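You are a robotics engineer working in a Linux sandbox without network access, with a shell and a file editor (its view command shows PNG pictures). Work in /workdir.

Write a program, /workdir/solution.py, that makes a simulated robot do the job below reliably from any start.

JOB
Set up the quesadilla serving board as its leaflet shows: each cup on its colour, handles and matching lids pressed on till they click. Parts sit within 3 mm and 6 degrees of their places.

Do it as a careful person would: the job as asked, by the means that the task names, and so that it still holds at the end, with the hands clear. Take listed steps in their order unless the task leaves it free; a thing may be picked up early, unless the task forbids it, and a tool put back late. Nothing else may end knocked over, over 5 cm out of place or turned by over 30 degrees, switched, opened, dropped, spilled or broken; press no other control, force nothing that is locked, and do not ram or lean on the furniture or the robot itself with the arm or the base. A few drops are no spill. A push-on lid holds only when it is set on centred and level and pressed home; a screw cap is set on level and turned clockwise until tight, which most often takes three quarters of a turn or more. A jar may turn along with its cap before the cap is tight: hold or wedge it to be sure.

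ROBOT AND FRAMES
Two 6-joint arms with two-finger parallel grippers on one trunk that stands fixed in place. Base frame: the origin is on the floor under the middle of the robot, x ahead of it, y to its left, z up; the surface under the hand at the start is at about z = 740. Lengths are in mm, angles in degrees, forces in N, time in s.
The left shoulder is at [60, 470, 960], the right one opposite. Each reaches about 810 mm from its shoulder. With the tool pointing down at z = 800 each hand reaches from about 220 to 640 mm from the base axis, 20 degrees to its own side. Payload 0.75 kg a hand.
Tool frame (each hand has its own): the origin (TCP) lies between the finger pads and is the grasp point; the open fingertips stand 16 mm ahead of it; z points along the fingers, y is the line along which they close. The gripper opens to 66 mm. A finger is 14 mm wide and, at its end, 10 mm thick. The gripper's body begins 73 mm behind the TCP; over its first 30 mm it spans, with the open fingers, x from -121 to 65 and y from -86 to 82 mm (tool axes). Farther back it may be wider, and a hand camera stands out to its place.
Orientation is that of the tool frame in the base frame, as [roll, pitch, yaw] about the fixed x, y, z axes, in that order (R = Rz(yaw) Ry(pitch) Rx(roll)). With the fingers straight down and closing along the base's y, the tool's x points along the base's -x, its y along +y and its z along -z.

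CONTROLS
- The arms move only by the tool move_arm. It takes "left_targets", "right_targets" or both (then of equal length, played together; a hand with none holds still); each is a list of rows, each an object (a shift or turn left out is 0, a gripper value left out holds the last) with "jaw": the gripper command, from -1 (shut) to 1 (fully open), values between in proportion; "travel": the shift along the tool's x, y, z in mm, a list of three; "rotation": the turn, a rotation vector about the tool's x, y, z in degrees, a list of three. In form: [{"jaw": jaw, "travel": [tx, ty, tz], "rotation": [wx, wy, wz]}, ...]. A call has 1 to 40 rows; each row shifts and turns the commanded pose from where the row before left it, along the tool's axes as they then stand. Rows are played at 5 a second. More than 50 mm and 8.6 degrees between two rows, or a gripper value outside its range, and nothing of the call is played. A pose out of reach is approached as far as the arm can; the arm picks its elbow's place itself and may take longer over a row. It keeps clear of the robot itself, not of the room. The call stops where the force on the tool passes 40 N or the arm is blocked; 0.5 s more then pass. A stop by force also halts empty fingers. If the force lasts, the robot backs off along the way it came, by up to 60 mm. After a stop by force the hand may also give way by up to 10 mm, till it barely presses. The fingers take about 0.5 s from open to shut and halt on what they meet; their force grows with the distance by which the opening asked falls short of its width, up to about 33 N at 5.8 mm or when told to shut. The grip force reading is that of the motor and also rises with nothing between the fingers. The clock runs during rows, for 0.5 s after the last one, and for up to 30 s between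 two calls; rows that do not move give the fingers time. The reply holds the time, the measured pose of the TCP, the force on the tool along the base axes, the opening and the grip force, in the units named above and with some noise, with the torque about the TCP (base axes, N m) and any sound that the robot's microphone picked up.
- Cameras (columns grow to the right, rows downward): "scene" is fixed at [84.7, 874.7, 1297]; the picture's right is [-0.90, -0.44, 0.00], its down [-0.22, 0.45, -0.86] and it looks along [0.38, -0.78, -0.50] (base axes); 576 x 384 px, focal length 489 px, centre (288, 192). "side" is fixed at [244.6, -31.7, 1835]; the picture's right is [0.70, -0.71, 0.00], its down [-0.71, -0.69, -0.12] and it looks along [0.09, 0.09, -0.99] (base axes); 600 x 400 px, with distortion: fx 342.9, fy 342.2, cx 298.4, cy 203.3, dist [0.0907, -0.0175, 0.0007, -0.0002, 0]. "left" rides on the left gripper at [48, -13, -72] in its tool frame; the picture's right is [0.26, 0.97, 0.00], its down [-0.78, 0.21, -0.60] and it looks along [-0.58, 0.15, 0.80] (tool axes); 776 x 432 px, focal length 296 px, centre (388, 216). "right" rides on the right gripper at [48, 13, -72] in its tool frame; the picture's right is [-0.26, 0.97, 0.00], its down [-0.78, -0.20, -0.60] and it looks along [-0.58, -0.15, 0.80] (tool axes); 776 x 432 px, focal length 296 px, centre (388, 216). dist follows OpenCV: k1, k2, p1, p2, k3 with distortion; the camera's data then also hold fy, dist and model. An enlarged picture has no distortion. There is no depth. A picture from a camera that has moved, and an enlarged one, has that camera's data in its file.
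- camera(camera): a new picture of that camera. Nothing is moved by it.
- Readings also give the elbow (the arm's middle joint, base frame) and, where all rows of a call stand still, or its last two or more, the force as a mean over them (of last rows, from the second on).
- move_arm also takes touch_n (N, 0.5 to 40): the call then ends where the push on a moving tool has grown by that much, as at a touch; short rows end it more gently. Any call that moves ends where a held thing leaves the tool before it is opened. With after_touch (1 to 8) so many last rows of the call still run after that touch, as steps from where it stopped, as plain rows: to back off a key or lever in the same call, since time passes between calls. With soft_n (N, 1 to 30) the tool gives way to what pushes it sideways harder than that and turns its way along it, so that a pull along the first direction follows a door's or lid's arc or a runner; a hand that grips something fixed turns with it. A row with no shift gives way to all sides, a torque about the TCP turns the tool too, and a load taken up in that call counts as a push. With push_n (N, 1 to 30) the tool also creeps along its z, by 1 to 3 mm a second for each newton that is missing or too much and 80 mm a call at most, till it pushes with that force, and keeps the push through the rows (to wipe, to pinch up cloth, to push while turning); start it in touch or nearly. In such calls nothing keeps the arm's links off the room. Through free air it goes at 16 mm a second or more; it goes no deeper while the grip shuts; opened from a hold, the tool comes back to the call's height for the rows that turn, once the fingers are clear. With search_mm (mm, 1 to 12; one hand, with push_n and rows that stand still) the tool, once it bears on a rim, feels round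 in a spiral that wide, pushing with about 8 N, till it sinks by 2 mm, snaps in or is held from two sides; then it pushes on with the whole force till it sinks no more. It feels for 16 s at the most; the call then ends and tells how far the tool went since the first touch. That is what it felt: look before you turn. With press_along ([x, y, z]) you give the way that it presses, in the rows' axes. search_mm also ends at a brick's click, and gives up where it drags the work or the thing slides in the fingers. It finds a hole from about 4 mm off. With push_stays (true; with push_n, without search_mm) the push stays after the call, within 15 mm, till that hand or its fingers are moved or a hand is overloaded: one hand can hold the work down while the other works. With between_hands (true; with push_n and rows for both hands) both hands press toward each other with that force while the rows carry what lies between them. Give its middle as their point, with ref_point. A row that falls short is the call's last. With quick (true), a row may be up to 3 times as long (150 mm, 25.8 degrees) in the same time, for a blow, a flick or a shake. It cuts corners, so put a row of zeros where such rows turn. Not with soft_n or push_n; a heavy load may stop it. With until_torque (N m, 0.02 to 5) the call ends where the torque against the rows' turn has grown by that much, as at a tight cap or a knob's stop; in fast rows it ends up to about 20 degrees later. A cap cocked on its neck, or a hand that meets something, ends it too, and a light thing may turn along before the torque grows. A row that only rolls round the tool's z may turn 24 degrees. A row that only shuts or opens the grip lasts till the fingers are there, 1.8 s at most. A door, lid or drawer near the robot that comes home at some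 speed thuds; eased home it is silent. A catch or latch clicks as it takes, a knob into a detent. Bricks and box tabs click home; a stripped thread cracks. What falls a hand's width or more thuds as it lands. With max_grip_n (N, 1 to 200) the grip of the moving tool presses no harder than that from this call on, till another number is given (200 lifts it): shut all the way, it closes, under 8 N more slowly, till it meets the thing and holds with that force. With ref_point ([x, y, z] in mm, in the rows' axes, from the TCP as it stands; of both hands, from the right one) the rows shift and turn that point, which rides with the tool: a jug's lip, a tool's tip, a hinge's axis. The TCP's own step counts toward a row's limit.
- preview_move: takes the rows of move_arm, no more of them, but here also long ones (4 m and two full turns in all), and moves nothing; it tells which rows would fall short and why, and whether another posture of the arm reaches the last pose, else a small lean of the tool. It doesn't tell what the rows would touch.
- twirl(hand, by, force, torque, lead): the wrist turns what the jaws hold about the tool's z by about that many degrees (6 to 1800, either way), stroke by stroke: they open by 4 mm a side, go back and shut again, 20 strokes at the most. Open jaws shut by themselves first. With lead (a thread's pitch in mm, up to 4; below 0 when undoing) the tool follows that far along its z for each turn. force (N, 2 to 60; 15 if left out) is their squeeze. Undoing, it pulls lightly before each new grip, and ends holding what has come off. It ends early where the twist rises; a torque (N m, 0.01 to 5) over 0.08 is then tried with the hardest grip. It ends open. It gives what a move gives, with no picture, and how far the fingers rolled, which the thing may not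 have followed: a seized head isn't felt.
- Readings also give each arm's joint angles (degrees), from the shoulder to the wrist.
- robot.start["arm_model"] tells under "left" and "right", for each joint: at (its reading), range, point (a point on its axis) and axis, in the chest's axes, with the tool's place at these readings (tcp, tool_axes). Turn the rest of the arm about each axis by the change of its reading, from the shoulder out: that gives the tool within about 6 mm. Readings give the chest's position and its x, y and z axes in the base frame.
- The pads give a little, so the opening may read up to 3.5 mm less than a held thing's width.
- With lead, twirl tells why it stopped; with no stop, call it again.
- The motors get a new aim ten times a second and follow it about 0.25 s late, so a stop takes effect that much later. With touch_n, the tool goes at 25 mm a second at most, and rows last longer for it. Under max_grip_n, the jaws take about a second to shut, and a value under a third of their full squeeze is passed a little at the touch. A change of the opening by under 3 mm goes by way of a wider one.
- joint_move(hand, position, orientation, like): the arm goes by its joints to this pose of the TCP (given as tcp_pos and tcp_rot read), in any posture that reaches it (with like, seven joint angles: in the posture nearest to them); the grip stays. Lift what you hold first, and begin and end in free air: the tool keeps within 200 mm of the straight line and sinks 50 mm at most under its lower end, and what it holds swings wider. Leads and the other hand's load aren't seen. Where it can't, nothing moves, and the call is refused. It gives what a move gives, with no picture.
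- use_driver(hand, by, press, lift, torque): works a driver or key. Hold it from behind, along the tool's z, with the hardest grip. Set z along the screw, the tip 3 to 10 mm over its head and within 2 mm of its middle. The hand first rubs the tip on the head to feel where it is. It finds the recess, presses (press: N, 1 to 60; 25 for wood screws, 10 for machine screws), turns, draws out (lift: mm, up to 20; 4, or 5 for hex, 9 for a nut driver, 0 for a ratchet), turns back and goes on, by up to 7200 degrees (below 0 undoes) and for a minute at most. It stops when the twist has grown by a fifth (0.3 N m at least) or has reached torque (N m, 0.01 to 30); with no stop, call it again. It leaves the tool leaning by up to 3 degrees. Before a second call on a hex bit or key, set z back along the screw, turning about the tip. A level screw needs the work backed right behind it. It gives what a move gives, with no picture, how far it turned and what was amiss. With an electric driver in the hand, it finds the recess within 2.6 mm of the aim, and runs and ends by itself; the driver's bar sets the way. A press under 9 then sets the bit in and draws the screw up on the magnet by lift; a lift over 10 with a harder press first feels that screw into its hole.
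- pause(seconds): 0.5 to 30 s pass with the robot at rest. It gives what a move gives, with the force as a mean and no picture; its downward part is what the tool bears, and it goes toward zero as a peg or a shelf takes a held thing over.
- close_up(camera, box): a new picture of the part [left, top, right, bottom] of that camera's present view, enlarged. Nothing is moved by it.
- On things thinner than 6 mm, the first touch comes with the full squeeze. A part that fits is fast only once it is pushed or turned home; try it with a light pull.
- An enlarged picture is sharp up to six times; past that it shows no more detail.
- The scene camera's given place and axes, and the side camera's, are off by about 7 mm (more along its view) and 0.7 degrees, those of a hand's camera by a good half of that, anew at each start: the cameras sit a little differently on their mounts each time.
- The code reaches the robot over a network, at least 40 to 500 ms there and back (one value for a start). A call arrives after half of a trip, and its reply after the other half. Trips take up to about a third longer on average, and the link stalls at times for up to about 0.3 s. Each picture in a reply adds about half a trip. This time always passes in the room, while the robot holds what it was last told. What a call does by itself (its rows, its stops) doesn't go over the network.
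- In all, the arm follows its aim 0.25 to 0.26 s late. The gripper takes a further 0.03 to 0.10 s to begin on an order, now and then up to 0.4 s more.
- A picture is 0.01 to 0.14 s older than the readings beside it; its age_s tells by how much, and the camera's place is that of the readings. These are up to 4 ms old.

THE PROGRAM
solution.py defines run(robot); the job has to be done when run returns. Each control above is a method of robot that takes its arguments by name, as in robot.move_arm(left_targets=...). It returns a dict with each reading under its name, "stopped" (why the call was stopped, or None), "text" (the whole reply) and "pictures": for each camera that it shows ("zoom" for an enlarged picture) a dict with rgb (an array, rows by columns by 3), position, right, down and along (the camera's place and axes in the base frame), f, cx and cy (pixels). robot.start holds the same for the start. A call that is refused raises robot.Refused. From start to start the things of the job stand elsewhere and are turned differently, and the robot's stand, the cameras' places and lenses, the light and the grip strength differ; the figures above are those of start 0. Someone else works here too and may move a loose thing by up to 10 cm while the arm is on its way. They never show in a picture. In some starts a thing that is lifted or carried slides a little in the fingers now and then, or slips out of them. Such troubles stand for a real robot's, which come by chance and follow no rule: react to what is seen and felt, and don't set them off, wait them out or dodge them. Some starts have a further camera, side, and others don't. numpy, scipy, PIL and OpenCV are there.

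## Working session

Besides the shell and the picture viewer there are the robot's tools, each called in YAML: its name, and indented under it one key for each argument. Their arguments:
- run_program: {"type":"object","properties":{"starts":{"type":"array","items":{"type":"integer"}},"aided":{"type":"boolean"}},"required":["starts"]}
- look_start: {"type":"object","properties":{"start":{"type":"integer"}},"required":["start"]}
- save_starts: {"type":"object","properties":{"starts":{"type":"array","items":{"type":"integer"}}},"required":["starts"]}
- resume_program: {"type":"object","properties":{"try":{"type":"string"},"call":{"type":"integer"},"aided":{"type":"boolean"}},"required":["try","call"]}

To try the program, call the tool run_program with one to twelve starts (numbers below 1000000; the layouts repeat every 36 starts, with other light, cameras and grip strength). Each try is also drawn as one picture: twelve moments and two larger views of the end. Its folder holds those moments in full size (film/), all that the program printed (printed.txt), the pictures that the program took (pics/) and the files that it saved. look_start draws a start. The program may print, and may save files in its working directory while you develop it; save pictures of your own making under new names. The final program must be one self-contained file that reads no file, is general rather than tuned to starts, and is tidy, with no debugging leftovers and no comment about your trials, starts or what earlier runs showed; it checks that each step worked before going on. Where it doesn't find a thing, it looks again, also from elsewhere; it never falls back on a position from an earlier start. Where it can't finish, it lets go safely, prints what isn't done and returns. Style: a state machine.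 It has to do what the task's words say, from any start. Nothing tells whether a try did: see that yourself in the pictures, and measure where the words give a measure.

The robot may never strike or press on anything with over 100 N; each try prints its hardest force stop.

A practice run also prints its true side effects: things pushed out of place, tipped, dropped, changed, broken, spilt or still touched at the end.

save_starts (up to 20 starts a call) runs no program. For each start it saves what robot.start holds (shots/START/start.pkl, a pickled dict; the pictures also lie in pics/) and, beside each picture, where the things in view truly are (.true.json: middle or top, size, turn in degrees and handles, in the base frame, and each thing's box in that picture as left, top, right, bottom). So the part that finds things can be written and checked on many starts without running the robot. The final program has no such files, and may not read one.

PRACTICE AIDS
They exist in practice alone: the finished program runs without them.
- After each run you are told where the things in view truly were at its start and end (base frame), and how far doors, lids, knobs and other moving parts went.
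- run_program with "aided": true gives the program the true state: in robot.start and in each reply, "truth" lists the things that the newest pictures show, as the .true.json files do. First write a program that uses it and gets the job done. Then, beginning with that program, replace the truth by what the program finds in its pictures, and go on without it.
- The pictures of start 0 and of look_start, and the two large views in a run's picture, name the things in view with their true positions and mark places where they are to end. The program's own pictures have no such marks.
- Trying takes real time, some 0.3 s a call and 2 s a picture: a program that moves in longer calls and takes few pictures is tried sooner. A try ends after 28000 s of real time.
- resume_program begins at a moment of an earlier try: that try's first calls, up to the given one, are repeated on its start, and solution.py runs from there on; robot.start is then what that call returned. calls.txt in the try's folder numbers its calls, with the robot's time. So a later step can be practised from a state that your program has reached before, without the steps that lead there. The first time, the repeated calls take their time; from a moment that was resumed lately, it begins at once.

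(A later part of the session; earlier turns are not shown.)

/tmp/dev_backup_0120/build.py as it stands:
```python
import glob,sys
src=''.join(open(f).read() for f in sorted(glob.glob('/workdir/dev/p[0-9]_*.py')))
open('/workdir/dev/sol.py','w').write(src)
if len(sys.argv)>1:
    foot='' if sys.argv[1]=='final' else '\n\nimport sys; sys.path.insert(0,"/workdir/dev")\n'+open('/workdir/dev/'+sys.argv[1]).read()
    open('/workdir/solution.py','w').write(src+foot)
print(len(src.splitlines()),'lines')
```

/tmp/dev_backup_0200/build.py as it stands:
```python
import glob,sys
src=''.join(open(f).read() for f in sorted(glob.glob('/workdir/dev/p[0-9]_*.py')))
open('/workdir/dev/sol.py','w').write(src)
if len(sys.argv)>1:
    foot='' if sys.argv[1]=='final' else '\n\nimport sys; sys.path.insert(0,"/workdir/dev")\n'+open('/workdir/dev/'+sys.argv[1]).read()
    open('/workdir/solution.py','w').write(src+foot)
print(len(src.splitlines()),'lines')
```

```bash
cd /workdir/dev && sed -n 360,700p p7_job.py
```

```text
        if (arm.tool - T)[2, 3] < 9.5:
            arm.settle(T, 1.8)
        if (arm.tool - T)[2, 3] < -3:
            arm.move(T, 2, learn=False)
        if norm((arm.tool - T)[:3, 3]) > 5:
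            raise Trouble(f"the hand does not get to the {kind.title}")
        if not arm.clasp(RESCUES[kind.name][2] if self.carry.lean is None else kind.width, kind.squeeze):
            self.lose(part)
            arm.set_jaws(grip.opening)
            raise Trouble(f"the fingers missed the {kind.title}")
        slid, fallen = offset(grip.pose, inv(part.T) @ arm.tool), part.fallen
        sunk = part.carrier.kind.height - part.local[2, 3] if part.carrier else 0.0
        self.origin, self.lay = Seat(kind, None if fallen else part.local, part.carrier, sunk * (sunk > 3)), part.T
        self.shows, self.misses, part.fallen, part.dropped = 0, 0, False, False
        arm.load, part.carrier, part.local = part, arm, clamped(self.carry.held, nudge(self.carry.held, slid))
        if part in self.loosened and apart(part.T, self.goal.T) < 5:
            arm.move(shift(z=5) @ arm.tool, 2.5, learn=False)
            if arm.press(20) or not arm.sounds:
                self.seat, self.aim = self.goal, inv(self.goal.T) @ self.origin.T
                return State.RELEASE
        if kind is SPOON and self.seat is self.goal and norm(part.T[:3, 3] - self.goal.T[:3, 3]) < 4:
            return State.STRAIGHTEN
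        arm.lift(45)
        if not arm.holds():
            raise Trouble(f"the {kind.title} has left the fingers")
        return State.SHOW if fallen and self.carry.lean is not None else State.CHOOSE

    def pass_on(self):
        """Hands a part that was picked up as it lay to the other hand, in a grip that can set it down."""
        giver, part = self.arm, self.arm.load
        place, grip = plan_passing(giver, part)
        if grip.cost == np.inf:
            raise Trouble(f"no way found to pass the {part.kind.title} to the other hand")
        giver.travel(place @ inv(part.local))
        fit = self.fit_load([giver.look()], 2.5)
        if fit.support > FOUND:
            part.put(fit.T, giver)
        self.switch()
        taker = self.arm
        try:
            self.take_over(giver, part, grip)
            self.switch()
        finally:
            self.arm.set_jaws(min(self.arm.opening + 20, WIDE_OPEN))
            self.arm.move(self.arm.tool @ shift(z=-70), 8, learn=False)
            self.use((taker if taker.load else giver).hand)
        return State.SHOW

    def take_over(self, giver, part, grip):
        """Grips a part that the other hand holds out, going by the sight of it and of that hand's fingers."""
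        arm, T = self.arm, part.T
        both = Group([(part.kind.whole, np.eye(4)), (fingers(round(giver.opening), True), inv(part.local))])
        arm.travel(T @ grip.pose @ shift(z=-110), WIDE_OPEN)
        for back, sigma in ((75, 5.0), (40, 2.0)):
            arm.move(T @ grip.pose @ shift(z=-back), 10, rest=2)
            fit = track([arm.look()], both, T, about(T @ grip.pose @ PADS, T, [sigma] * 3 + [0.6 * sigma] * 3))
            if fit.support < 0.35:
                raise Trouble(f"the {arm.hand} hand does not see the {part.kind.title} that is held out to it")
            T = fit.T
        arm.move(T @ grip.pose @ shift(z=-20), 5, jaws=grip.opening, rest=2, max_grip_n=200)
        for back in (8, 0, 0):
            arm.move(T @ grip.pose @ shift(z=-back), 4)
        if not arm.clasp(part.kind.width, part.kind.squeeze):
            raise Trouble(f"the fingers missed the {part.kind.title}")
        self.carry = Carry(grip.cost, arm.hand, 0, grip, grip.pose)
        giver.load, arm.load, part.carrier, part.local = None, part, arm, clamped(grip.pose, inv(T) @ arm.tool)

    def show(self):
        """Has the other hand look at the held part from the side and against the wall, to tell how it sits in the fingers."""
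        arm, part = self.arm, self.arm.load
        side, hand_shape = SIDE[arm.hand], fingers(round(arm.opening), True)
        place = shift(420, 90 * side, CLEAR_Z + 35)
        poses = [place @ turn(2, yaw) @ inv(part.local) for yaw in range(0, 360, 10)]
        arm.travel(min(poses, key=lambda T: strain(arm.hand, T) - 20 * abs(T[1, 1])))
        own, point = arm.look(), apply(part.T, (0, 0, part.kind.height / 2))
        self.shows, self.witness = self.shows + 1, own
        self.switch()
        try:
            view = self.peer(point, 280, 90 * side - heading(self.arm.hand, point), 90)
            arm.take({**self.arm.reply, "text": ""})
            tool = arm.tool
        finally:
            self.use(arm.hand)
        if view:
            fit = track([view], hand_shape, tool, [2.5, 1, 2.5, 0.3, 0.5, 0.3])
            view.frame = own.tool @ inv(fit.T if fit.support > FOUND else tool) @ view.frame
            view.blockers.append((fingers(round(arm.opening)), own.tool))
            fits = {pivot: self.fit_load([own, view], 4.0, pivot) for pivot in (0, -15, 15, -30, 30)}
            fit = fits[max(fits, key=lambda pivot: fits[pivot].support - 0.002 * abs(pivot))]
            if fit.support > 0.35:
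                part.local = inv(own.tool) @ fit.T
        return State.CHOOSE

    # ---- placing it

    def target(self):
        """The pose that the part is to have."""
        T = self.seat.T @ self.aim
        if self.seat is self.goal and self.seat.kind.name == "lid":
            T[:2, 3] = self.cup_under(self.seat).T[:2, 3]
        return T

    def above(self, height):
        """The tool's pose that holds the part so high over its place."""
        return shift(z=height) @ self.target() @ inv(self.arm.load.local)

    def height(self):
        return self.arm.load.T[2, 3] - self.target()[2, 3]

    def sight(self, shifted, turned):
        """Measures the held part and its place in one picture."""
        arm, world = self.arm, self.world
        if not arm.holds():
            raise Trouble(f"the {arm.load.kind.title} has left the fingers")
        view = arm.look()
        self.refit_load(view)
        if self.seat.carrier:
            self.refit(self.seat.carrier, [view], shifted, turned)
        if self.seat is self.goal and self.seat.kind.name == "lid":
            cup = self.cup_under(self.seat)
            fit = world.fit([view], cup, cup.T, [0.7, 0.7, 0, 0, 0, 0])
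            if fit.support > FOUND and fit.seen > 15:
                cup.put(fit.T, world.board)

    def align(self):
        """Carries the part over its place and brings it in line with it."""
        arm, depth = self.arm, self.seat.depth
        top = max(thing.corners[:, 2].max() for thing in self.world.things(arm.load))
        arm.travel(self.above(max(top + 8 - self.target()[2, 3], depth + 26)))
        self.sight(3, 2)
        arm.move(self.above(depth + 11), 8)
        self.sight(1, 0.6)
        if self.height() > depth + 22:
            raise Trouble(f"something holds up the {arm.load.kind.title}")
        arm.move(self.above(depth + 6), 3)
        return State.INSERT

    def insert(self):
        """Lowers the part into its place and, if it is of that sort, presses it home."""
        kind = self.seat.kind
        if self.seat is self.goal and kind.clicks:
            self.press_on()
        elif self.seat.depth and kind is not QUESADILLA:
            self.push_in()
        else:
            self.set_down()
        T, reach = self.arm.load.T, 9 if kind is SPOON else 6
        down = -9 < self.height() < 4 and apart(T, self.target()) < reach and lean_of(T) < 9
        if not (self.arm.clicked() or down and self.arm.holds()):
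            raise Trouble(f"the {kind.title} does not go down into its place")
        if kind is SPOON and self.seat.depth:
            aside = (self.target() - T) @ (0, 0, SPOON.grip_z, 1)
            self.arm.settle(shift(*aside[:2]) @ self.arm.tool, 1.3)
        return State.RELEASE

    def enter(self):
        """Lowers the part till it is just in its seat, or rests lightly on the rim."""
        self.arm.settle(self.above(self.seat.depth + 3), 1.0)
        if not self.arm.clicked():
            self.arm.move(self.above(self.seat.depth - 3.5), 1.5, learn=False)

    def feel(self, force):
        return self.arm.press(force, search_mm=3 + min(self.goal.tries, 4) / 2)

    def push_in(self):
        self.enter()
        self.arm.press(3)
        if self.height() > 4:
            self.feel(7)
            if self.seat.kind is not SPOON:
                self.sight(1, 0.6)

    def press_on(self):
        arm = self.arm
        self.enter()
        clicked = arm.clicked() or self.feel(14)
        if not clicked and self.height() < 3 and apart(arm.load.T, self.target()) < 3:
            clicked = arm.press(22)
        if not clicked:
            raise Trouble(f"the {self.seat.kind.title} did not click")

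    def set_down(self):
        arm, depth = self.arm, self.seat.depth
        if depth:
            arm.settle(self.above(depth + 3), 1.3)
        arm.move(self.above(4), 3)
        if depth:
            self.sight(0.7, 0.4)
        arm.settle(self.above(1), 0.9)
        if self.height() > 3.5 and apart(arm.load.T, self.target()) < 3:
            arm.press(3)
        if self.height() > 3.5 and apart(arm.load.T, self.target()) < 3:
            self.feel(6)

    def straighten(self):
        """Sets a spoon upright that leans in its hole, without taking it out."""
        self.aim = np.eye(4)
        self.arm.settle(self.above(0), 1.0)
        return State.RELEASE

    def release(self):
        arm, part, seat = self.arm, self.arm.load, self.seat
        if part in self.loosened:
            self.loosened.remove(part)
            arm.sounds = []
        arm.set_jaws(letting_go(part.kind, None).opening)
        part.put(self.target(), seat.carrier)
        self.touched = True
        arm.load, self.unchecked = None, [(part, seat)] if seat.carrier is self.world.board else []
        if seat is self.goal and part.kind.clicks:
            seat.part = part
        return State.SQUARE if part.kind is SPOON and seat is self.goal else State.WITHDRAW

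    def square(self):
        """Pinches a standing spoon's dish for a moment, which turns it the right way."""
        arm, T = self.arm, self.target() @ shift(z=DISH_Z - SPOON.grip_z) @ self.carry.held
        arm.lift(DISH_Z - SPOON.grip_z + 8)
        arm.settle(T, 1.3)
        arm.set_jaws(0, max_grip_n=10)
        arm.set_jaws(letting_go(SPOON, None).opening)
        return State.WITHDRAW

    def withdraw(self):
        arm, T = self.arm, self.arm.tool
        arm.lift(32)
        arm.move(looking(arm.hand, self.seat.kind, T, False), 15, jaws=WIDE_OPEN, rest=2, learn=False)
        return State.CHOOSE

    # ---- checking

    def check(self):
        """Looks whether parts of one sort have stayed where they were put."""
        kind = self.unchecked[0][0].kind
        checked = [(part, seat) for part, seat in self.unchecked if part.kind is kind]
        views = self.views_of([part for part, _ in checked])
        self.unchecked = [pair for pair in self.unchecked if pair not in checked]
        for part, seat in checked:
            seen = self.measure(views, part)
            if kind.clicks and seat.part:
                continue
            if seat.step is not None and (seat is self.goal or seat.part):
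                seat.part = part if seen and self.is_in_place(part, seat) else None
                seat.tries += not seat.part
            if not seen:
                print(f"A {kind.title} has not stayed where it was put.")
                self.lose(part)
        return State.CHOOSE

    def views_of(self, parts):
        """Views of parts on the board, each brought in line with the board."""
        board, kind, views = self.world.board, parts[0].kind, []
        point = np.mean([apply(part.T, (0, 0, kind.height / 2)) for part in parts], 0)
        near = len(parts) == 1 and norm(self.arm.tool[:3, 3] - point) < 140
        if not near and point[1] * SIDE[self.arm.hand] < -120:
            self.use("left" if point[1] > 0 else "right")
        across = (yaw_of(board.T) - heading(self.arm.hand, point) + 90) % 180 - 90
        closely = {SPOON: [None, (170, across)], QUESADILLA: [(170, across), (210, 0)]}.get(kind, [None])
        for sight in closely if near else [(220, across), (270, 0)]:
            view = self.peer(point, *sight) if sight else self.arm.look()
            if view:
                self.refit(board, [view], 2, 1)
                views.append((view, inv(board.T) @ view.frame))
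        for view, frame in views:
            view.frame = board.T @ frame
        return [view for view, _ in views]

    def measure(self, views, part):
        """Corrects the pose of a part on the board; tells whether it is there, as far as the views show."""
        fit, wide = (self.world.fit(views, part, part.T, scale * np.array(PLAY[part.kind.name])) for scale in (1, 3))
        fit = wide if wide.support > fit.support + 0.12 else fit
        if fit.seen < 10:
            return True
        if fit.support > FOUND:
            part.put(fit.T, self.world.board)
        return fit.support > 0.35

    def is_in_place(self, part, seat):
        """Whether a part is within its bounds; one with much play has to be well within them at first."""
        kind = part.kind
        bound = 2.9 if kind is not QUESADILLA or seat.tries > 3 else 2.5 if seat.part else 2.2
        points = [(0, 0, 0), (0, 0, kind.height / 2)]
        away = np.linalg.norm(apply(part.local, points) - apply(seat.local, points), axis=1).max()
        turned = min(norm(offset(seat.local @ turn(2, yaw), part.local)[3:]) for yaw in kind.turns)
        return away < bound + kind.round and (lean_of(part.local) if kind.round else turned) < 2 * bound

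    def recover(self):
        """After a setback: gets the hand clear, and notes a part that it has lost."""
        arm, part = self.arm, self.arm.load
        if self.goal:
            self.goal.tries += 1
        arm.play([{}] * 2)
        if part and part.kind.clicks and arm.clicked():
            return State.RELEASE
        if part and not arm.holds():
            self.lose(part)
            arm.load = None
        if not arm.load and arm.opening < WIDE_OPEN - 8:
            arm.set_jaws(arm.opening + 8)
        arm.anchored = False
        if arm.tool[2, 3] < CLEAR_Z + 20:
            arm.lift(40)
        if arm.load and self.failed in (State.ALIGN, State.INSERT):
            self.misses += 1
            return State.SHOW
        return State.CHOOSE if self.calibrated else State.CALIBRATE

    def set_aside(self):
        """Puts the held part on a free spot of the table: upright, or else as it lay."""
        arm, part = self.arm, self.arm.load
        room, rest = Room(self.world.things(part), *LEEWAYS[-1]), pose(self.lay[:3, :3] if self.carry.lean is None else None)
        rest = shift(z=-apply(rest, part.kind.shape.corners)[:, 2].min()) @ rest @ inv(part.local)
        poses = [spot @ turn(2, yaw) @ rest for spot in self.world.clearings(part.kind) for yaw in part.kind.turns]
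        arm.travel(shift(z=12) @ min(poses, key=lambda T: strain(arm.hand, T) + room.crowding(T, WIDE_OPEN)))
        arm.press(3)
        arm.set_jaws(arm.opening + 12)
        self.lose(part)
        arm.load = None
        arm.lift(60)
        return State.CHOOSE

    def inspect(self):
        """Has the parts that stand loosely looked at once more, since placing one may have moved another."""
        self.inspections += 1
        if self.touched and self.inspections < 5:
            self.unchecked = [(seat.part, seat) for seat in self.seats if seat.part and seat.kind in (SPOON, QUESADILLA)]
        self.touched = False
        return State.CHOOSE if self.unchecked and self.world.board.located else State.FINISH

    def finish(self):
        """Puts down what is still held, takes the hands away and tells what isn't done."""
        for seat in self.seats:
            if not seat.part:
                print(f"Not done: a {seat.kind.title} is not in its place.")
        if self.arm.load:
            self.set_aside()
        self.arm.travel(parked(self.arm.hand))
        return State.DONE


def run(robot):
    Job(robot).run()
```

```bash
cd /workdir/dev && python build.py && cat t31.py && cat tw2.py && (OMP_NUM_THREADS=1 nohup python tw2.py 0 > /tmp/tw0.txt 2>&1 &) ; OMP_NUM_THREADS=1 python t31.py
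```

```text
2264 lines
import snaps, sol as S, numpy as np, time
from sol import *
from tworld import R as RB
np.set_printoptions(suppress=True,precision=1,linewidth=200)
R=snaps.Run('/workdir/runs/036_start133')
x=R.by[61]; W,allt=R.world(x); h=allt[x['part']]
q=min([p for p in W.things() if p.kind is QUESADILLA],key=lambda p:apart(p.T,h.T)); print('q',q.T[:3,3],yaw_of(q.T),'h',h.T[:3,3],yaw_of(h.T))
cloud=apply(q.T,q.kind.shape.skin); print(len(cloud))
for aside in (0,18,-18,36,-36):
    print(aside,[ (tw,round(float(min(s.depth(apply(inv(h.T@flat(aside,0,0,tw)@shift(-aside)),cloud)).min() for s in HANDLE.shape.solids)),1)) for tw in (0,12,24,36)])
J=Job(RB); J.world=W; J.seats=[Seat(kind, local, W.board, kind.depth, n) for n, step in enumerate(LEAFLET_STEPS) for kind, local in step]
import pickle; L=pickle.load(open('/tmp/lay.pkl','rb')); W.bare=L[25][1]; mid=W.board.T[1,3]; W.plan=Plan(220,780,mid-540,mid+440,3.0)
parts=[p for p in W.things() if p.kind is HANDLE]
for goal in J.seats[:2]:
  for lw in LEEWAYS:
    for f in (J.plan_taking,J.plan_clearing):
        J.goal=goal; t=time.time(); ok=f(parts,lw)
        print(goal.local[0,3],lw,f.__name__,ok and (J.part.kind.title,J.part.T[:2,3],J.seat.T[:2,3],J.carry.hand,J.carry.lean,round(J.carry.cost,1),(J.carry.held@PADS)[:2,3],round(norm(offset(J.carry.held,J.carry.grip.pose)[3:]))),round(time.time()-t))
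"planning only, on the stored layouts, with one thing moved at random"
import os,sys,time,glob,pickle,copy,multiprocessing as mp,cv2
from sol import *; import sol as S, cs, snaps
from tworld import R
cv2.setNumThreads(1); np.set_printoptions(suppress=True,precision=0,linewidth=200)
def prep(p):
    D,V=cs.load(p); W=World(); W.board.put(D['board'])
    for n,T in D['things']:
        th=next((t for t in W.missing() if t.kind.title==n),None)
        if th: th.put(T)
    W.find=lambda *a:[]; W.survey(V); return [(t.kind.title,t.local) for t in [W.board,W.rack]+W.parts[8:]],W.bare
def sim(a):
    name,(things,bare),seed=a; rng=np.random.default_rng(seed); J=Job(R); W=J.world; tops=[W.board,W.rack]+W.parts[8:]
    for t,(n,T) in zip(tops,things): t.put(T)
    mid=W.board.T[1,3]; W.plan=Plan(220,780,mid-540,mid+440,3.0); W.bare=bare; out=[]; t0=time.time(); note=''
    while seed:
        t=tops[rng.integers(len(tops))]; old=t.T; a=rng.uniform(0,6.3); d=rng.uniform(50,100)
        t.put(shift(d*np.cos(a),d*np.sin(a))@old@turn(2,rng.uniform(-20,20)))
        P=apply(t.T,t.kind.shape.skin)
        ok=P[:,0].min()>235 and P[:,0].max()<715 and P[:,1].max()<mid+430 and all(s.depth(apply(inv(o.T),P)).min()>4 for o in W.things(t,*W.riders(t)) for s in o.kind.shape.solids) and all(s.depth(apply(inv(t.T),apply(o.T,o.kind.shape.skin))).min()>4 for o in W.things(t,*W.riders(t)) for s in t.kind.shape.solids)
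        if ok: note='%s->%s'%(t.kind.title,t.T[:2,3]); break
        t.put(old)
    for _ in range(60):
        try:
            if J.choose() is not State.APPROACH: break
        except Trouble as e: out.append('--%s%s'%(J.goal.kind.title,[p.T[:2,3].round().tolist() for p in W.things(*[s.part for s in J.seats]) if p.kind is J.goal.kind])); J.goal.tries=99; continue
        c=J.carry; k=J.part.kind
        if J.seat is not J.goal or c.cost>9 or k is SPOON: out.append('%s%s%d/%.0f%s'%(k.name[0].upper(),c.hand[0],c.lean,c.cost,'' if J.seat is J.goal else '>b' if J.seat.carrier else '>t')+('!' if J.goal not in J.due() else '')+('a' if norm((c.held@PADS)[:2,3])>5 else '')+('w%.0f'%norm(offset(c.held,c.grip.pose)[3:]) if norm(offset(c.held,c.grip.pose)[3:])>5 else ''))
        J.part.put(J.seat.T,J.seat.carrier)
        if J.seat is J.goal: J.seat.part=J.part
    print(name,seed,note,' '.join(out),'%.0fs'%(time.time()-t0),flush=True)
if __name__=='__main__':
    try: L=pickle.load(open('/tmp/lay.pkl','rb'))
    except Exception:
        ps={int(p.split('start')[1])%36:p for p in sorted(glob.glob('/tmp/ds/*'))}
        L={k:prep(p) for k,p in ps.items()}; pickle.dump(L,open('/tmp/lay.pkl','wb'))
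    mp.Pool(2).map(sim,[(k,L[k],s and s*100+k) for s in map(int,sys.argv[1:]) for k in sorted(L) if not os.environ.get("ONLY") or str(k) in os.environ["ONLY"].split(",")],1)
q [615.3 181.  740.3] 90.00609007855698 h [661.9 179.  739.7] 106.90942813690157
1132
0 [(0, 17.3), (12, 6.8), (24, 1.4), (36, -3.2)]
18 [(0, 17.3), (12, 9.5), (24, 5.9), (36, 3.4)]
-18 [(0, 17.3), (12, 4.2), (24, -2.9), (36, -5.6)]
36 [(0, 17.3), (12, 12.9), (24, 10.7), (36, 9.9)]
-36 [(0, 17.3), (12, 1.8), (24, -5.6), (36, -5.1)]
-143.0 (0.0, 0.0) plan_taking ('handle', array([661.9, 179. ]), array([523.2, 157.9]), 'left', 32, np.float64(16.7), array([36., -0.]), 0) 13
-143.0 (0.0, 0.0) plan_clearing False 23
-143.0 (0.0, 2.0) plan_taking ('handle', array([661.9, 179. ]), array([379.3, 150.7]), 'left', -24, np.float64(16.7), array([36.,  0.]), 0) 12
-143.0 (0.0, 2.0) plan_clearing ('white cup', array([627.8, -41.5]), array([ 637. , -206.6]), 'right', 40, np.float64(6.9), array([0., 0.]), 0) 13
-143.0 (3.0, 3.5) plan_taking ('handle', array([661.9, 179. ]), array([448.4, 212.2]), 'left', 40, np.float64(13.4), array([0., 0.]), 0) 8
-143.0 (3.0, 3.5) plan_clearing ('white cup', array([627.8, -41.5]), array([ 637. , -206.6]), 'right', 40, np.float64(6.9), array([0., 0.]), 0) 9
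143.0 (0.0, 0.0) plan_taking ('handle', array([661.9, 179. ]), array([381.6, 105.7]), 'left', 32, np.float64(16.8), array([36., -0.]), 0) 13
143.0 (0.0, 0.0) plan_clearing False 26
143.0 (0.0, 2.0) plan_taking ('handle', array([661.9, 179. ]), array([381.6, 105.7]), 'left', -24, np.float64(16.7), array([36.,  0.]), 0) 13
143.0 (0.0, 2.0) plan_clearing ('white cup', array([627.8, -41.5]), array([ 637. , -206.6]), 'right', 40, np.float64(6.9), array([0., 0.]), 0) 13
143.0 (3.0, 3.5) plan_taking ('handle', array([661.9, 179. ]), array([381.6, 105.7]), 'left', -32, np.float64(10.8), array([36.,  0.]), 0) 12
143.0 (3.0, 3.5) plan_clearing ('white cup', array([627.8, -41.5]), array([ 637. , -206.6]), 'right', 40, np.float64(6.9), array([0., 0.]), 0) 13
```

```bash
cd /workdir/dev && cat p4_arm.py p6_world.py
```

```text
# ---------------------------------------------------------------- moving an arm

LIMITS = np.array([[-100, -110, 18.5, -150, 12, -170], [100, -13, 160, 150, 120, 170]], float)
WIDE_OPEN = 66.0
CLEAR_Z = 848.0


class Trouble(Exception):
    """A step did not go as it should."""


def within_limits(q, slack=0.0):
    return bool((q > LIMITS[0] - slack).all() and (q < LIMITS[1] + slack).all())


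def can_reach(hand, T, slack=0.0):
    return norm(wrist(hand, T)) < REACH + slack and within_limits(inverse(hand, T), slack)


def drawn_in(hand, T, spare=0.0):
    """The pose, drawn level toward the shoulder as far as is needed to reach it."""
    w = wrist(hand, T)
    room = np.sqrt(max((REACH - spare) ** 2 - w[2] ** 2, 1.0))
    return shift(*(w[:2] * min(0.0, room / norm(w[:2]) - 1))) @ T


def heading(hand, point):
    way = np.asarray(point, float) - SHOULDER[hand]
    return np.arctan2(way[1], way[0]) / RAD


def parked(hand):
    point = (340, 500 * SIDE[hand], 1030)
    return flat(*point, heading(hand, point)) @ pose(DOWN)


def peering(hand, point, distance, yaw=0.0, lean=0.0):
    """A pose from which the hand's camera sees a point, clear of the fingers. The line of sight is turned
    by yaw from the arm's heading and leans by lean, and also outward as far as the arm needs."""
    sight = turn(2, yaw) @ turn(1, -lean) @ pose(DOWN) @ shift(z=-distance) @ turn(1, 14) @ shift(*-nominal_mount(hand)[:3, 3])
    for outward in range(0, 60, 3):
        T = flat(*point, heading(hand, point)) @ turn(1, -outward) @ sight
        if can_reach(hand, T):
            return T
    return None


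def line(A, B, step, twist=0.0):
    """Poses from after A up to B. The twist is the part of the turn that is made about the upright."""
    rest = rotvec(inv(A) @ turn(2, -twist) @ B)
    count = int(max(1, np.ceil(max(norm(B[:3, 3] - A[:3, 3]) / step, (abs(twist) + norm(rest)) / (0.2 * step)))))
    return [pose(turn(2, twist * t)[:3, :3] @ A[:3, :3] @ rot(rest * t), A[:3, 3] + t * (B[:3, 3] - A[:3, 3]))
            for t in np.arange(1, count + 1) / count]


def swing(hand, A, B, step):
    """A way from A to B that keeps a held part upright, or else one on which all joints turn evenly."""
    qa, qb = inverse(hand, A), inverse(hand, B)
    near = (qb[0] - qa[0]) - (qb[5] - qa[5])
    D = B[:3, :3] @ A[:3, :3].T
    twist = np.arctan2(D[1, 0] - D[0, 1], D[0, 0] + D[1, 1]) / RAD
    twist += 360 * round((near - twist) / 360)
    way = [drawn_in(hand, T, -4.0) for T in line(A, B, step, twist)]
    joints = np.array([qa] + [inverse(hand, T) for T in way])
    if within_limits(joints, 3.5) and np.abs(np.diff(joints, axis=0)).max() < 30:
        return way
    return [forward(hand, q) for q in np.linspace(qa, qb, len(way) + 2)[1:]]


class Arm:
    """One arm. Poses given to it are true ones. Its joints stick, so each is commanded ahead of where it
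    is to come to rest, by a lead that depends on the way it moves; a trim takes up the rest."""

    LEADS = np.array([[-0.15, 0.0, -0.7, -0.15, -0.25, -0.2], [0.15, -0.35, -0.05, 0.2, 0.25, 0.2]])
    SLACK = np.array([[0.08, 0.5, 0.25, 0.15, 0.15, 0.15], [0.08, 0.12, 0.25, 0.15, 0.15, 0.15]])
    EASY = np.array([0, -0.9, -0.5, 0, 0, 0])
    located = True

    def __init__(self, robot, hand):
        self.robot, self.hand, self.calibration = robot, hand, Calibration(hand)
        self.rising, self.lifting_lead = np.ones(6, bool), -2.3
        self.bias, self.load, self.span, self.sounds = np.zeros(3), None, 0.0, []
        self.take(robot.start)
        self.lose_command()

    def take(self, reply):
        self.reply, self.opening = reply, reply[self.hand + "_opening"]
        turned = Rotation.from_euler("xyz", reply[self.hand + "_tcp_rot"], degrees=True).as_matrix()
        self.reading = pose(turned, reply[self.hand + "_tcp_pos"] + self.bias)
        self.hear(reply)

    def hear(self, reply):
        heard = " ".join(re.findall("^heard.*", reply["text"], re.MULTILINE))
        self.sounds += [(sound, self.reading) for sound in re.findall("snap|click|pop", heard)]

    def clicked(self):
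        """Whether the last sound was that of something going home."""
        return bool(self.sounds) and self.sounds[-1][0] != "pop"

    def lose_command(self, lag=0.0):
        """A push or a stop of either arm sets the commanded pose anew, to about the measured one."""
        self.command = forward(self.hand, inverse(self.hand, self.reading) + lag)
        self.trim, self.anchored = np.zeros(3), False

    @property
    def tool(self):
        return self.calibration.true(self.reading)

    T = tool

    def look(self):
        reply = self.robot.camera(camera=self.hand)
        self.picture = reply["pictures"][self.hand]
        self.hear(reply)
        view = self.calibration.view(self.picture, fingers(round(self.opening)))
        self.bias = self.bias + np.clip(0.2 * (view.reading - self.reading)[:3, 3], -0.05, 0.05)
        self.reading = view.reading
        return view

    def play(self, rows, **options):
        """Plays rows; returns why they were cut short, if they were."""
        for first in range(0, len(rows), 40):
            self.take(self.robot.move_arm(**{self.hand + "_targets": rows[first:first + 40]}, **options))
            stopped = self.reply["stopped"] or ("out of reach" if "out of reach" in self.reply["text"] else None)
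            if stopped or "push_n" in options or "touch_n" in options:
                self.lose_command(self.EASY * bool(self.reply["stopped"]))
                return stopped
        return None

    def rows_to(self, command):
        rows = []
        for T in line(self.command, command, 42.0):
            step, self.command = offset(self.command, T), T
            rows.append({"travel": step[:3].tolist(), "rotation": step[3:].tolist()})
        return rows

    def follow(self, poses, rest=1, jaws=None, learn=True, **options):
        """Moves through the poses, one in each row."""
        q, rows = inverse(self.hand, self.reading), []
        first = q[1]
        for T in poses:
            aim = self.calibration.reading(T)
            target = inverse(self.hand, aim)
            self.rising = target - q > np.where(self.rising, -self.SLACK[0], self.SLACK[1])
            q = np.where((target > q) == self.rising, target, q)
            lead = np.where(self.rising, self.LEADS[1], self.LEADS[0])
            lever = norm(wrist(self.hand, aim)[:2]) / 500
            lead[1] += 0.0 if self.rising[1] else self.lifting_lead * lever
            rows += self.rows_to(shift(*self.trim) @ forward(self.hand, target + lead))
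        if jaws is not None:
            rows[0]["jaw"] = jaw_value(jaws)
        stopped = self.play(rows + [{}] * rest, **options)
        if stopped or norm((aim - self.reading)[:3, 3]) > 35:
            raise Trouble(f"the {self.hand} arm did not get there: {stopped or 'it is held back'}")
        reached = inverse(self.hand, self.reading)
        if learn and not self.rising[1]:
            self.lifting_lead += 0.4 * np.clip(target[1] - reached[1], -1, 1) * (reached[1] < first - 0.5)
            learn, reached[1] = reached[1] > first - 2, target[1]
        if learn:
            self.trim = np.clip(self.trim + 0.6 * (aim - forward(self.hand, reached))[:3, 3], -12, 12)

    def move(self, T, step, **options):
        self.follow(line(self.tool, T, step), **options)

    def settle(self, T, within):
        """Comes down to a pose, and corrects itself till it is that near to it, without rising again."""
        sunk = 0.0
        for _ in range(6):
            self.move(shift(z=sunk) @ T, 2.5)
            too_high = (self.tool - T)[2, 3]
            if apart(self.tool, T) < within and too_high < within + 0.7 or abs(too_high) > 4.5 or self.clicked():
                break
            self.trim[2] += 0.4 * max(0.0, sunk - too_high)
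            sunk = min(sunk, too_high)

    def lift(self, height):
        """Goes straight up, gently at first."""
        A = self.tool
        self.move(shift(z=8) @ A, 3, learn=False)
        self.trim[:2] += 0.7 * np.clip((A - self.tool)[:2, 3], -5, 5)
        self.follow(line(shift(z=8) @ A, shift(z=18) @ A, 5) + line(shift(z=18) @ A, shift(z=height) @ A, 10), learn=self.anchored)

    def press(self, force, **options):
        """Pushes straight down; tells whether a click was heard."""
        if not self.rising[1]:
            self.play(self.easing())
        down = -UP @ self.tool[:3, :3]
        if not self.play([{}] * (3 if options else 8), push_n=force, press_along=down.tolist(), **options) and force > 5:
            self.play([{"travel": (1.5 * down).tolist()}] * 5, touch_n=0.5)
        return self.clicked()

    def holds(self):
        return max(self.span - 6, 1.5) < self.opening < self.span + 2.5

    def clasp(self, span, force):
        """Shuts the jaws; tells whether they have met something of that width, and not only its edge."""
        self.span = span
        self.set_jaws(0, max_grip_n=force)
        if not self.holds():
            self.play([{}] * 5)
        return self.holds() and self.opening > 0.65 * span

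    def travel(self, T, jaws=None):
        """Goes to a pose, over all that stands on the table."""
        points = np.vstack([FINGER_WEDGE] + [solid.corners for solid in HAND_BODY]
                           + ([apply(self.load.local, self.load.kind.shape.corners)] if self.load else []))

        def raised(P):
            return drawn_in(self.hand, shift(z=max(0.0, CLEAR_Z - apply(P, points)[:, 2].min())) @ P, -4.0)

        A, step = self.tool, 30.0 if self.load else 40.0
        up, over = raised(A), raised(T)
        if not self.anchored:
            self.follow(line(A, up, step), learn=False)
            self.anchor()
            A = up = self.tool
        across = [raised(P) for P in swing(self.hand, up, over, step)]
        self.follow(line(A, up, step) + across + [over] + line(over, T, 0.7 * step), rest=2, jaws=jaws)

    def anchor(self):
        """Makes the commanded pose known again."""
        self.command = drawn_in(self.hand, self.command, 3.0)
        angles = Rotation.from_matrix(self.command[:3, :3]).as_euler("xyz", degrees=True)
        self.take(self.robot.joint_move(hand=self.hand, position=self.command[:3, 3].tolist(), orientation=angles.tolist(),
                                        like=list(self.reply[self.hand + "_joint angles"])))
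        self.trim, self.anchored = np.zeros(3), True

    def easing(self):
        """Rows that take the strain off the joints, so that the hand doesn't spring."""
        self.rising[1] = True
        return self.rows_to(forward(self.hand, inverse(self.hand, self.reading) + self.EASY))

    def set_jaws(self, opening, **options):
        """A stop by force halts the jaws too, and then they are told again."""
        for _ in range(3):
            if not self.play(self.easing() + [{"jaw": jaw_value(opening)}, {}], **options):
                break


def jaw_value(opening):
    return float(np.clip(2 * opening / WIDE_OPEN - 1, -1, 1))


# ---------------------------------------------------------------- what is known of the table

FOUND = 0.45
# How far each sort of part may be off after it has been put down: shifts and turns along its own axes.
PLAY = {"handle": (0.8, 0.8, 0.5, 0, 0, 1), "divider": (0.8, 0.8, 1.5, 0, 0, 1.5), "cup": (2.5, 2.5, 3, 7, 7, 0),
        "lid": (1.5, 1.5, 0.5, 0, 0, 0), "spoon": (0.5, 0.5, 0.5, 2, 2, 6), "quesadilla": (3, 3, 0.5, 1, 0, 2.5)}


def upright(T, z):
    return flat(T[0, 3], T[1, 3], z, yaw_of(T))


class World:
    """The board, the rack and the parts, as far as they have been found."""

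    def __init__(self):
        self.board, self.rack = Thing(BOARD), Thing(RACK)
        self.parts = [Thing(kind, local, self.rack) for kind, local in RACK_SEATS]
        self.parts += [Thing(kind) for step in LEAFLET_STEPS for kind, _ in step if kind.colour]
        self.board_yaw, self.mistaken = 0.0, []
        self.plan = self.bare = None

    def things(self, *left_out):
        return [thing for thing in [self.board, self.rack] + self.parts if thing.located and thing not in left_out]

    def missing(self):
        return [thing for thing in [self.board, self.rack] + self.parts if thing.local is None]

    def riders(self, thing):
        return [part for part in self.parts if part.carrier is thing]

    def shape(self, thing):
        """A thing's shape, together with all that stands in it."""
        own = thing.kind.whole if thing.fallen else thing.kind.shape
        return Group([(own, np.eye(4))] + [(part.kind.shape, part.local) for part in self.riders(thing)])

    def blockers(self, thing, T):
        return [(other.kind.shape, other.T) for other in self.things(thing, *self.riders(thing)) if apart(other.T, T) < 260]

    def fit(self, views, thing, T, sigma):
        """Fits a thing. A quesadilla's outline hardly shows against the table, so its filling counts as much."""
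        blockers = self.blockers(thing, T)
        fit = track(views, self.shape(thing), T, sigma, blockers)
        yellow = stripe(views, fit.T, blockers) if thing.kind is QUESADILLA else []
        if len(yellow) > 5:
            fit.support = (fit.support + np.mean(yellow)) / 2
        return fit

    def fit_standing(self, views, thing, T, shifted, turned):
        """Fits a thing that stands on the table, allowing for what the calibration leaves."""
        vague = thing.kind is QUESADILLA
        T = upright(T, BOARD_Z if thing is self.board else TABLE_Z + 2 * vague)
        own = np.diag([shifted * (1 + 0.8 * vague), shifted, 0.8 * vague, 0, 0, 0 if thing.kind.round else turned])
        spread = np.hstack([own, about(views[-1].tool, T, [0, 0, 1.0, 0.2, 0.2, 0])])
        return self.fit(views, thing, T, spread[:, spread.any(0)])

    def fit_fallen(self, views, part, T, shifted, turned):
        sigma = [shifted] * 3 + [turned, turned, 0 if part.kind.round else turned]
        spread = about(T @ shift(*part.kind.shape.middle), T, sigma)
        fit = self.fit(views, part, T, spread[:, spread.any(0)])
        fit.T = shift(z=max(0.0, TABLE_Z - apply(fit.T, part.kind.shape.corners)[:, 2].min())) @ fit.T
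        return fit

    def candidates(self, views, plan, thing):
        if thing is self.board:
            outline = BOARD.shape.marks[BOARD.shape.marks[:, 12] == 0.5]
            yaws = self.board_yaw + np.arange(-45, 46, 3)
            return [(1.0, T) for view in views for _, T in sweep_board(view, plan, yaws, outline)]
        wanted = sum(other.kind is thing.kind for other in [self.rack] + self.parts)
        return sweep_colour(views, plan, thing.kind, 4 * wanted + 5) if thing.kind.colour else []

    def doubts(self, kind, T):
        """How often a thing that was thought to be at about this pose was not seen there."""
        return sum(other is kind and apart(place, T) < 25 for other, place in self.mistaken)

    def spot(self, views, plan, thing):
        """The likeliest poses of a thing in the views, each with its merit, best first."""
        found = []
        for score, T in self.candidates(views, plan, thing):
            near = best_views(views, self.shape(thing), T, 2) if score > 0.15 and self.is_free(thing, T) else []
            fits = [self.fit_standing([view], thing, T, 5, 5) for view in near]
            fits = [fit for fit in fits if fit.seen > 15]
            if fits:
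                agreed = len(fits) == 2 and apart(fits[0].T, fits[1].T) < 8
                merit = np.mean([fit.support * min(1.0, 0.4 + fit.share) for fit in fits])
                merit *= min(1.0, 0.5 + score) * (1.0 if agreed else 0.8)
                found.append((merit - 0.15 * bool(self.doubts(thing.kind, T)), fits[0].T))
        return sorted(found, key=lambda item: -item[0])

    def reseat(self, views, part):
        """Looks for a part in the seats where it was last, or was about to be; tells whether it is in one."""
        for seat in part.haunts:
            if seat.located and self.is_free(part, seat.T, seat.carrier):
                fit = self.fit(views, part, seat.T, 1.5 * np.array(PLAY[part.kind.name]))
                if fit.seen > 20 and fit.support > FOUND + 0.05:
                    part.put(fit.T, seat.carrier)
                    return True
        return False

    def find(self, views, plan, enough):
        """Looks for all missing things in the views. Returns places that are worth a closer look."""
        hints, spotted = [], {}
        for thing in self.missing():
            if self.reseat(views, thing) or thing.dropped and self.find_fallen(views, plan, thing):
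                continue
            if thing.kind not in spotted:
                spotted[thing.kind] = self.spot(views, plan, thing)
            free = [(merit, T) for merit, T in spotted[thing.kind] if self.is_free(thing, T)]
            if free and free[0][0] > enough * (0.7 if thing is self.board else 1):
                thing.put(free[0][1])
            else:
                hints += [T[:3, 3] for merit, T in free[:2] if merit > 0.28]
        return hints

    def relief(self, plan, part):
        """The height of all else over each cell."""
        heights = np.full(plan.x.shape, TABLE_Z, np.float32)
        pieces = [apply(thing.T, solid.corners) for thing in self.things(part) for solid in thing.kind.shape.solids]
        for corners in sorted(pieces, key=lambda corners: corners[:, 2].max()):
            plan.cover(heights, corners, corners[:, 2].max())
        return cv2.erode(heights, np.ones((2, 2)))

    def spot_fallen(self, views, plan, part):
        """The likeliest poses of a part that may lie in any way and on anything, each with its merit, best first."""
        known = [(other.kind.shape, other.T) for other in self.things(self.board, self.rack, part)]
        colour = "dough" if part.kind in (QUESADILLA, DIVIDER, SPOON) else part.kind.colour
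        images = [np.where(view.free, colours(view)[colour] * (0.7 + 0.3 * view.uncovered(known)), 0.2).astype(np.float32)
                  for view in views]
        relief, heights, fills = self.relief(plan, part), np.arange(TABLE_Z + 8, TABLE_Z + 100, 8), []
        for z in heights:
            laid = [np.where(free, image, 0.3) for image, free in (plan.lay(*pair, z) for pair in zip(views, images))]
            fills.append(cv2.GaussianBlur(np.sort(laid, 0)[:3].mean(0) * (relief < z), (0, 0), 7 / plan.cell))
        found, rng = [], np.random.default_rng(0)
        for fill, T, z in plan.summits(fills, heights, 6, 25):
            if fill > 0.3:
                score, T = tumble(views, images, part.kind.shape, np.r_[T, z], functools.partial(plan.sample, relief), rng)
                fit = self.fit_fallen(views, part, T, 3, 6)
                if score > 0.3 and self.is_free(part, fit.T):
                    at_leaflet = ramp(fit.T[0, 3], 640, 680)
                    found.append(((score + 2 * fit.support) / 3 - 0.08 * (at_leaflet + bool(self.doubts(part.kind, fit.T))), fit.T))
        return sorted(found, key=lambda item: -item[0])

    def find_fallen(self, views, plan, part):
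        """Looks for a part that was dropped; tells whether it is found. It counts as fallen unless it stands on the table."""
        part.fallen = True
        merit, T = (self.spot_fallen(views, plan, part) + [(0.0, None)])[0]
        part.fallen = merit > FOUND and (lean_of(T) > 8 or T[2, 3] > TABLE_Z + 6)
        if merit > FOUND:
            part.put(T if part.fallen else upright(T, T[2, 3]))
        return merit > FOUND

    def survey(self, views):
        """Finds the things, and notes where nothing else is on the table. Returns places that are worth a closer look."""
        middle = self.board.T[1, 3]
        self.plan = Plan(220, 780, middle - 540, middle + 440, 3.0)
        hints = self.find(views, self.plan, 0.52)
        self.bare = np.uint8(cv2.GaussianBlur(mosaic(views, self.plan, "bare", TABLE_Z), (0, 0), 1.0) > 0.6)
        for thing in self.things():
            if thing.kind is not QUESADILLA:
                self.plan.cover(self.bare, thing.corners, 1, 25)
        return hints

    def clearings(self, kind):
        """Poses in which a part can stand on the table, clear of all else."""
        bare = self.bare.copy()
        bare[[0, -1]] = bare[:, [0, -1]] = 0
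        for thing in self.things():
            self.plan.cover(bare, thing.corners, 0)
        room = cv2.distanceTransform(bare, cv2.DIST_L2, 5) * self.plan.cell
        outlying = np.hypot(self.plan.x - 400, 0.5 * self.plan.y) / 100
        score = np.where(room > kind.shape.corners[:, 0].max() + 14, np.minimum(room, 70) / 30 - outlying, -np.inf)
        return [T @ turn(2, yaw) for merit, T in self.plan.peaks([score], [0], TABLE_Z, 12, 70) if merit > -np.inf
                for yaw in ((0,) if kind.round else (0, 45, 90, 135))]

    def is_free(self, thing, T, *left_out):
        """Whether a thing at this pose would keep clear of the known ones."""
        corners = thing.kind.shape.corners
        core = apply(T, np.vstack([scale * corners + (1 - scale) * corners.mean(0) for scale in (0.2, 0.6)]))
        return not any(solid.depth(apply(inv(other.T), core)).min() < 0
                       for other in self.things(thing, *self.riders(thing), *left_out) for solid in other.kind.shape.solids)
```

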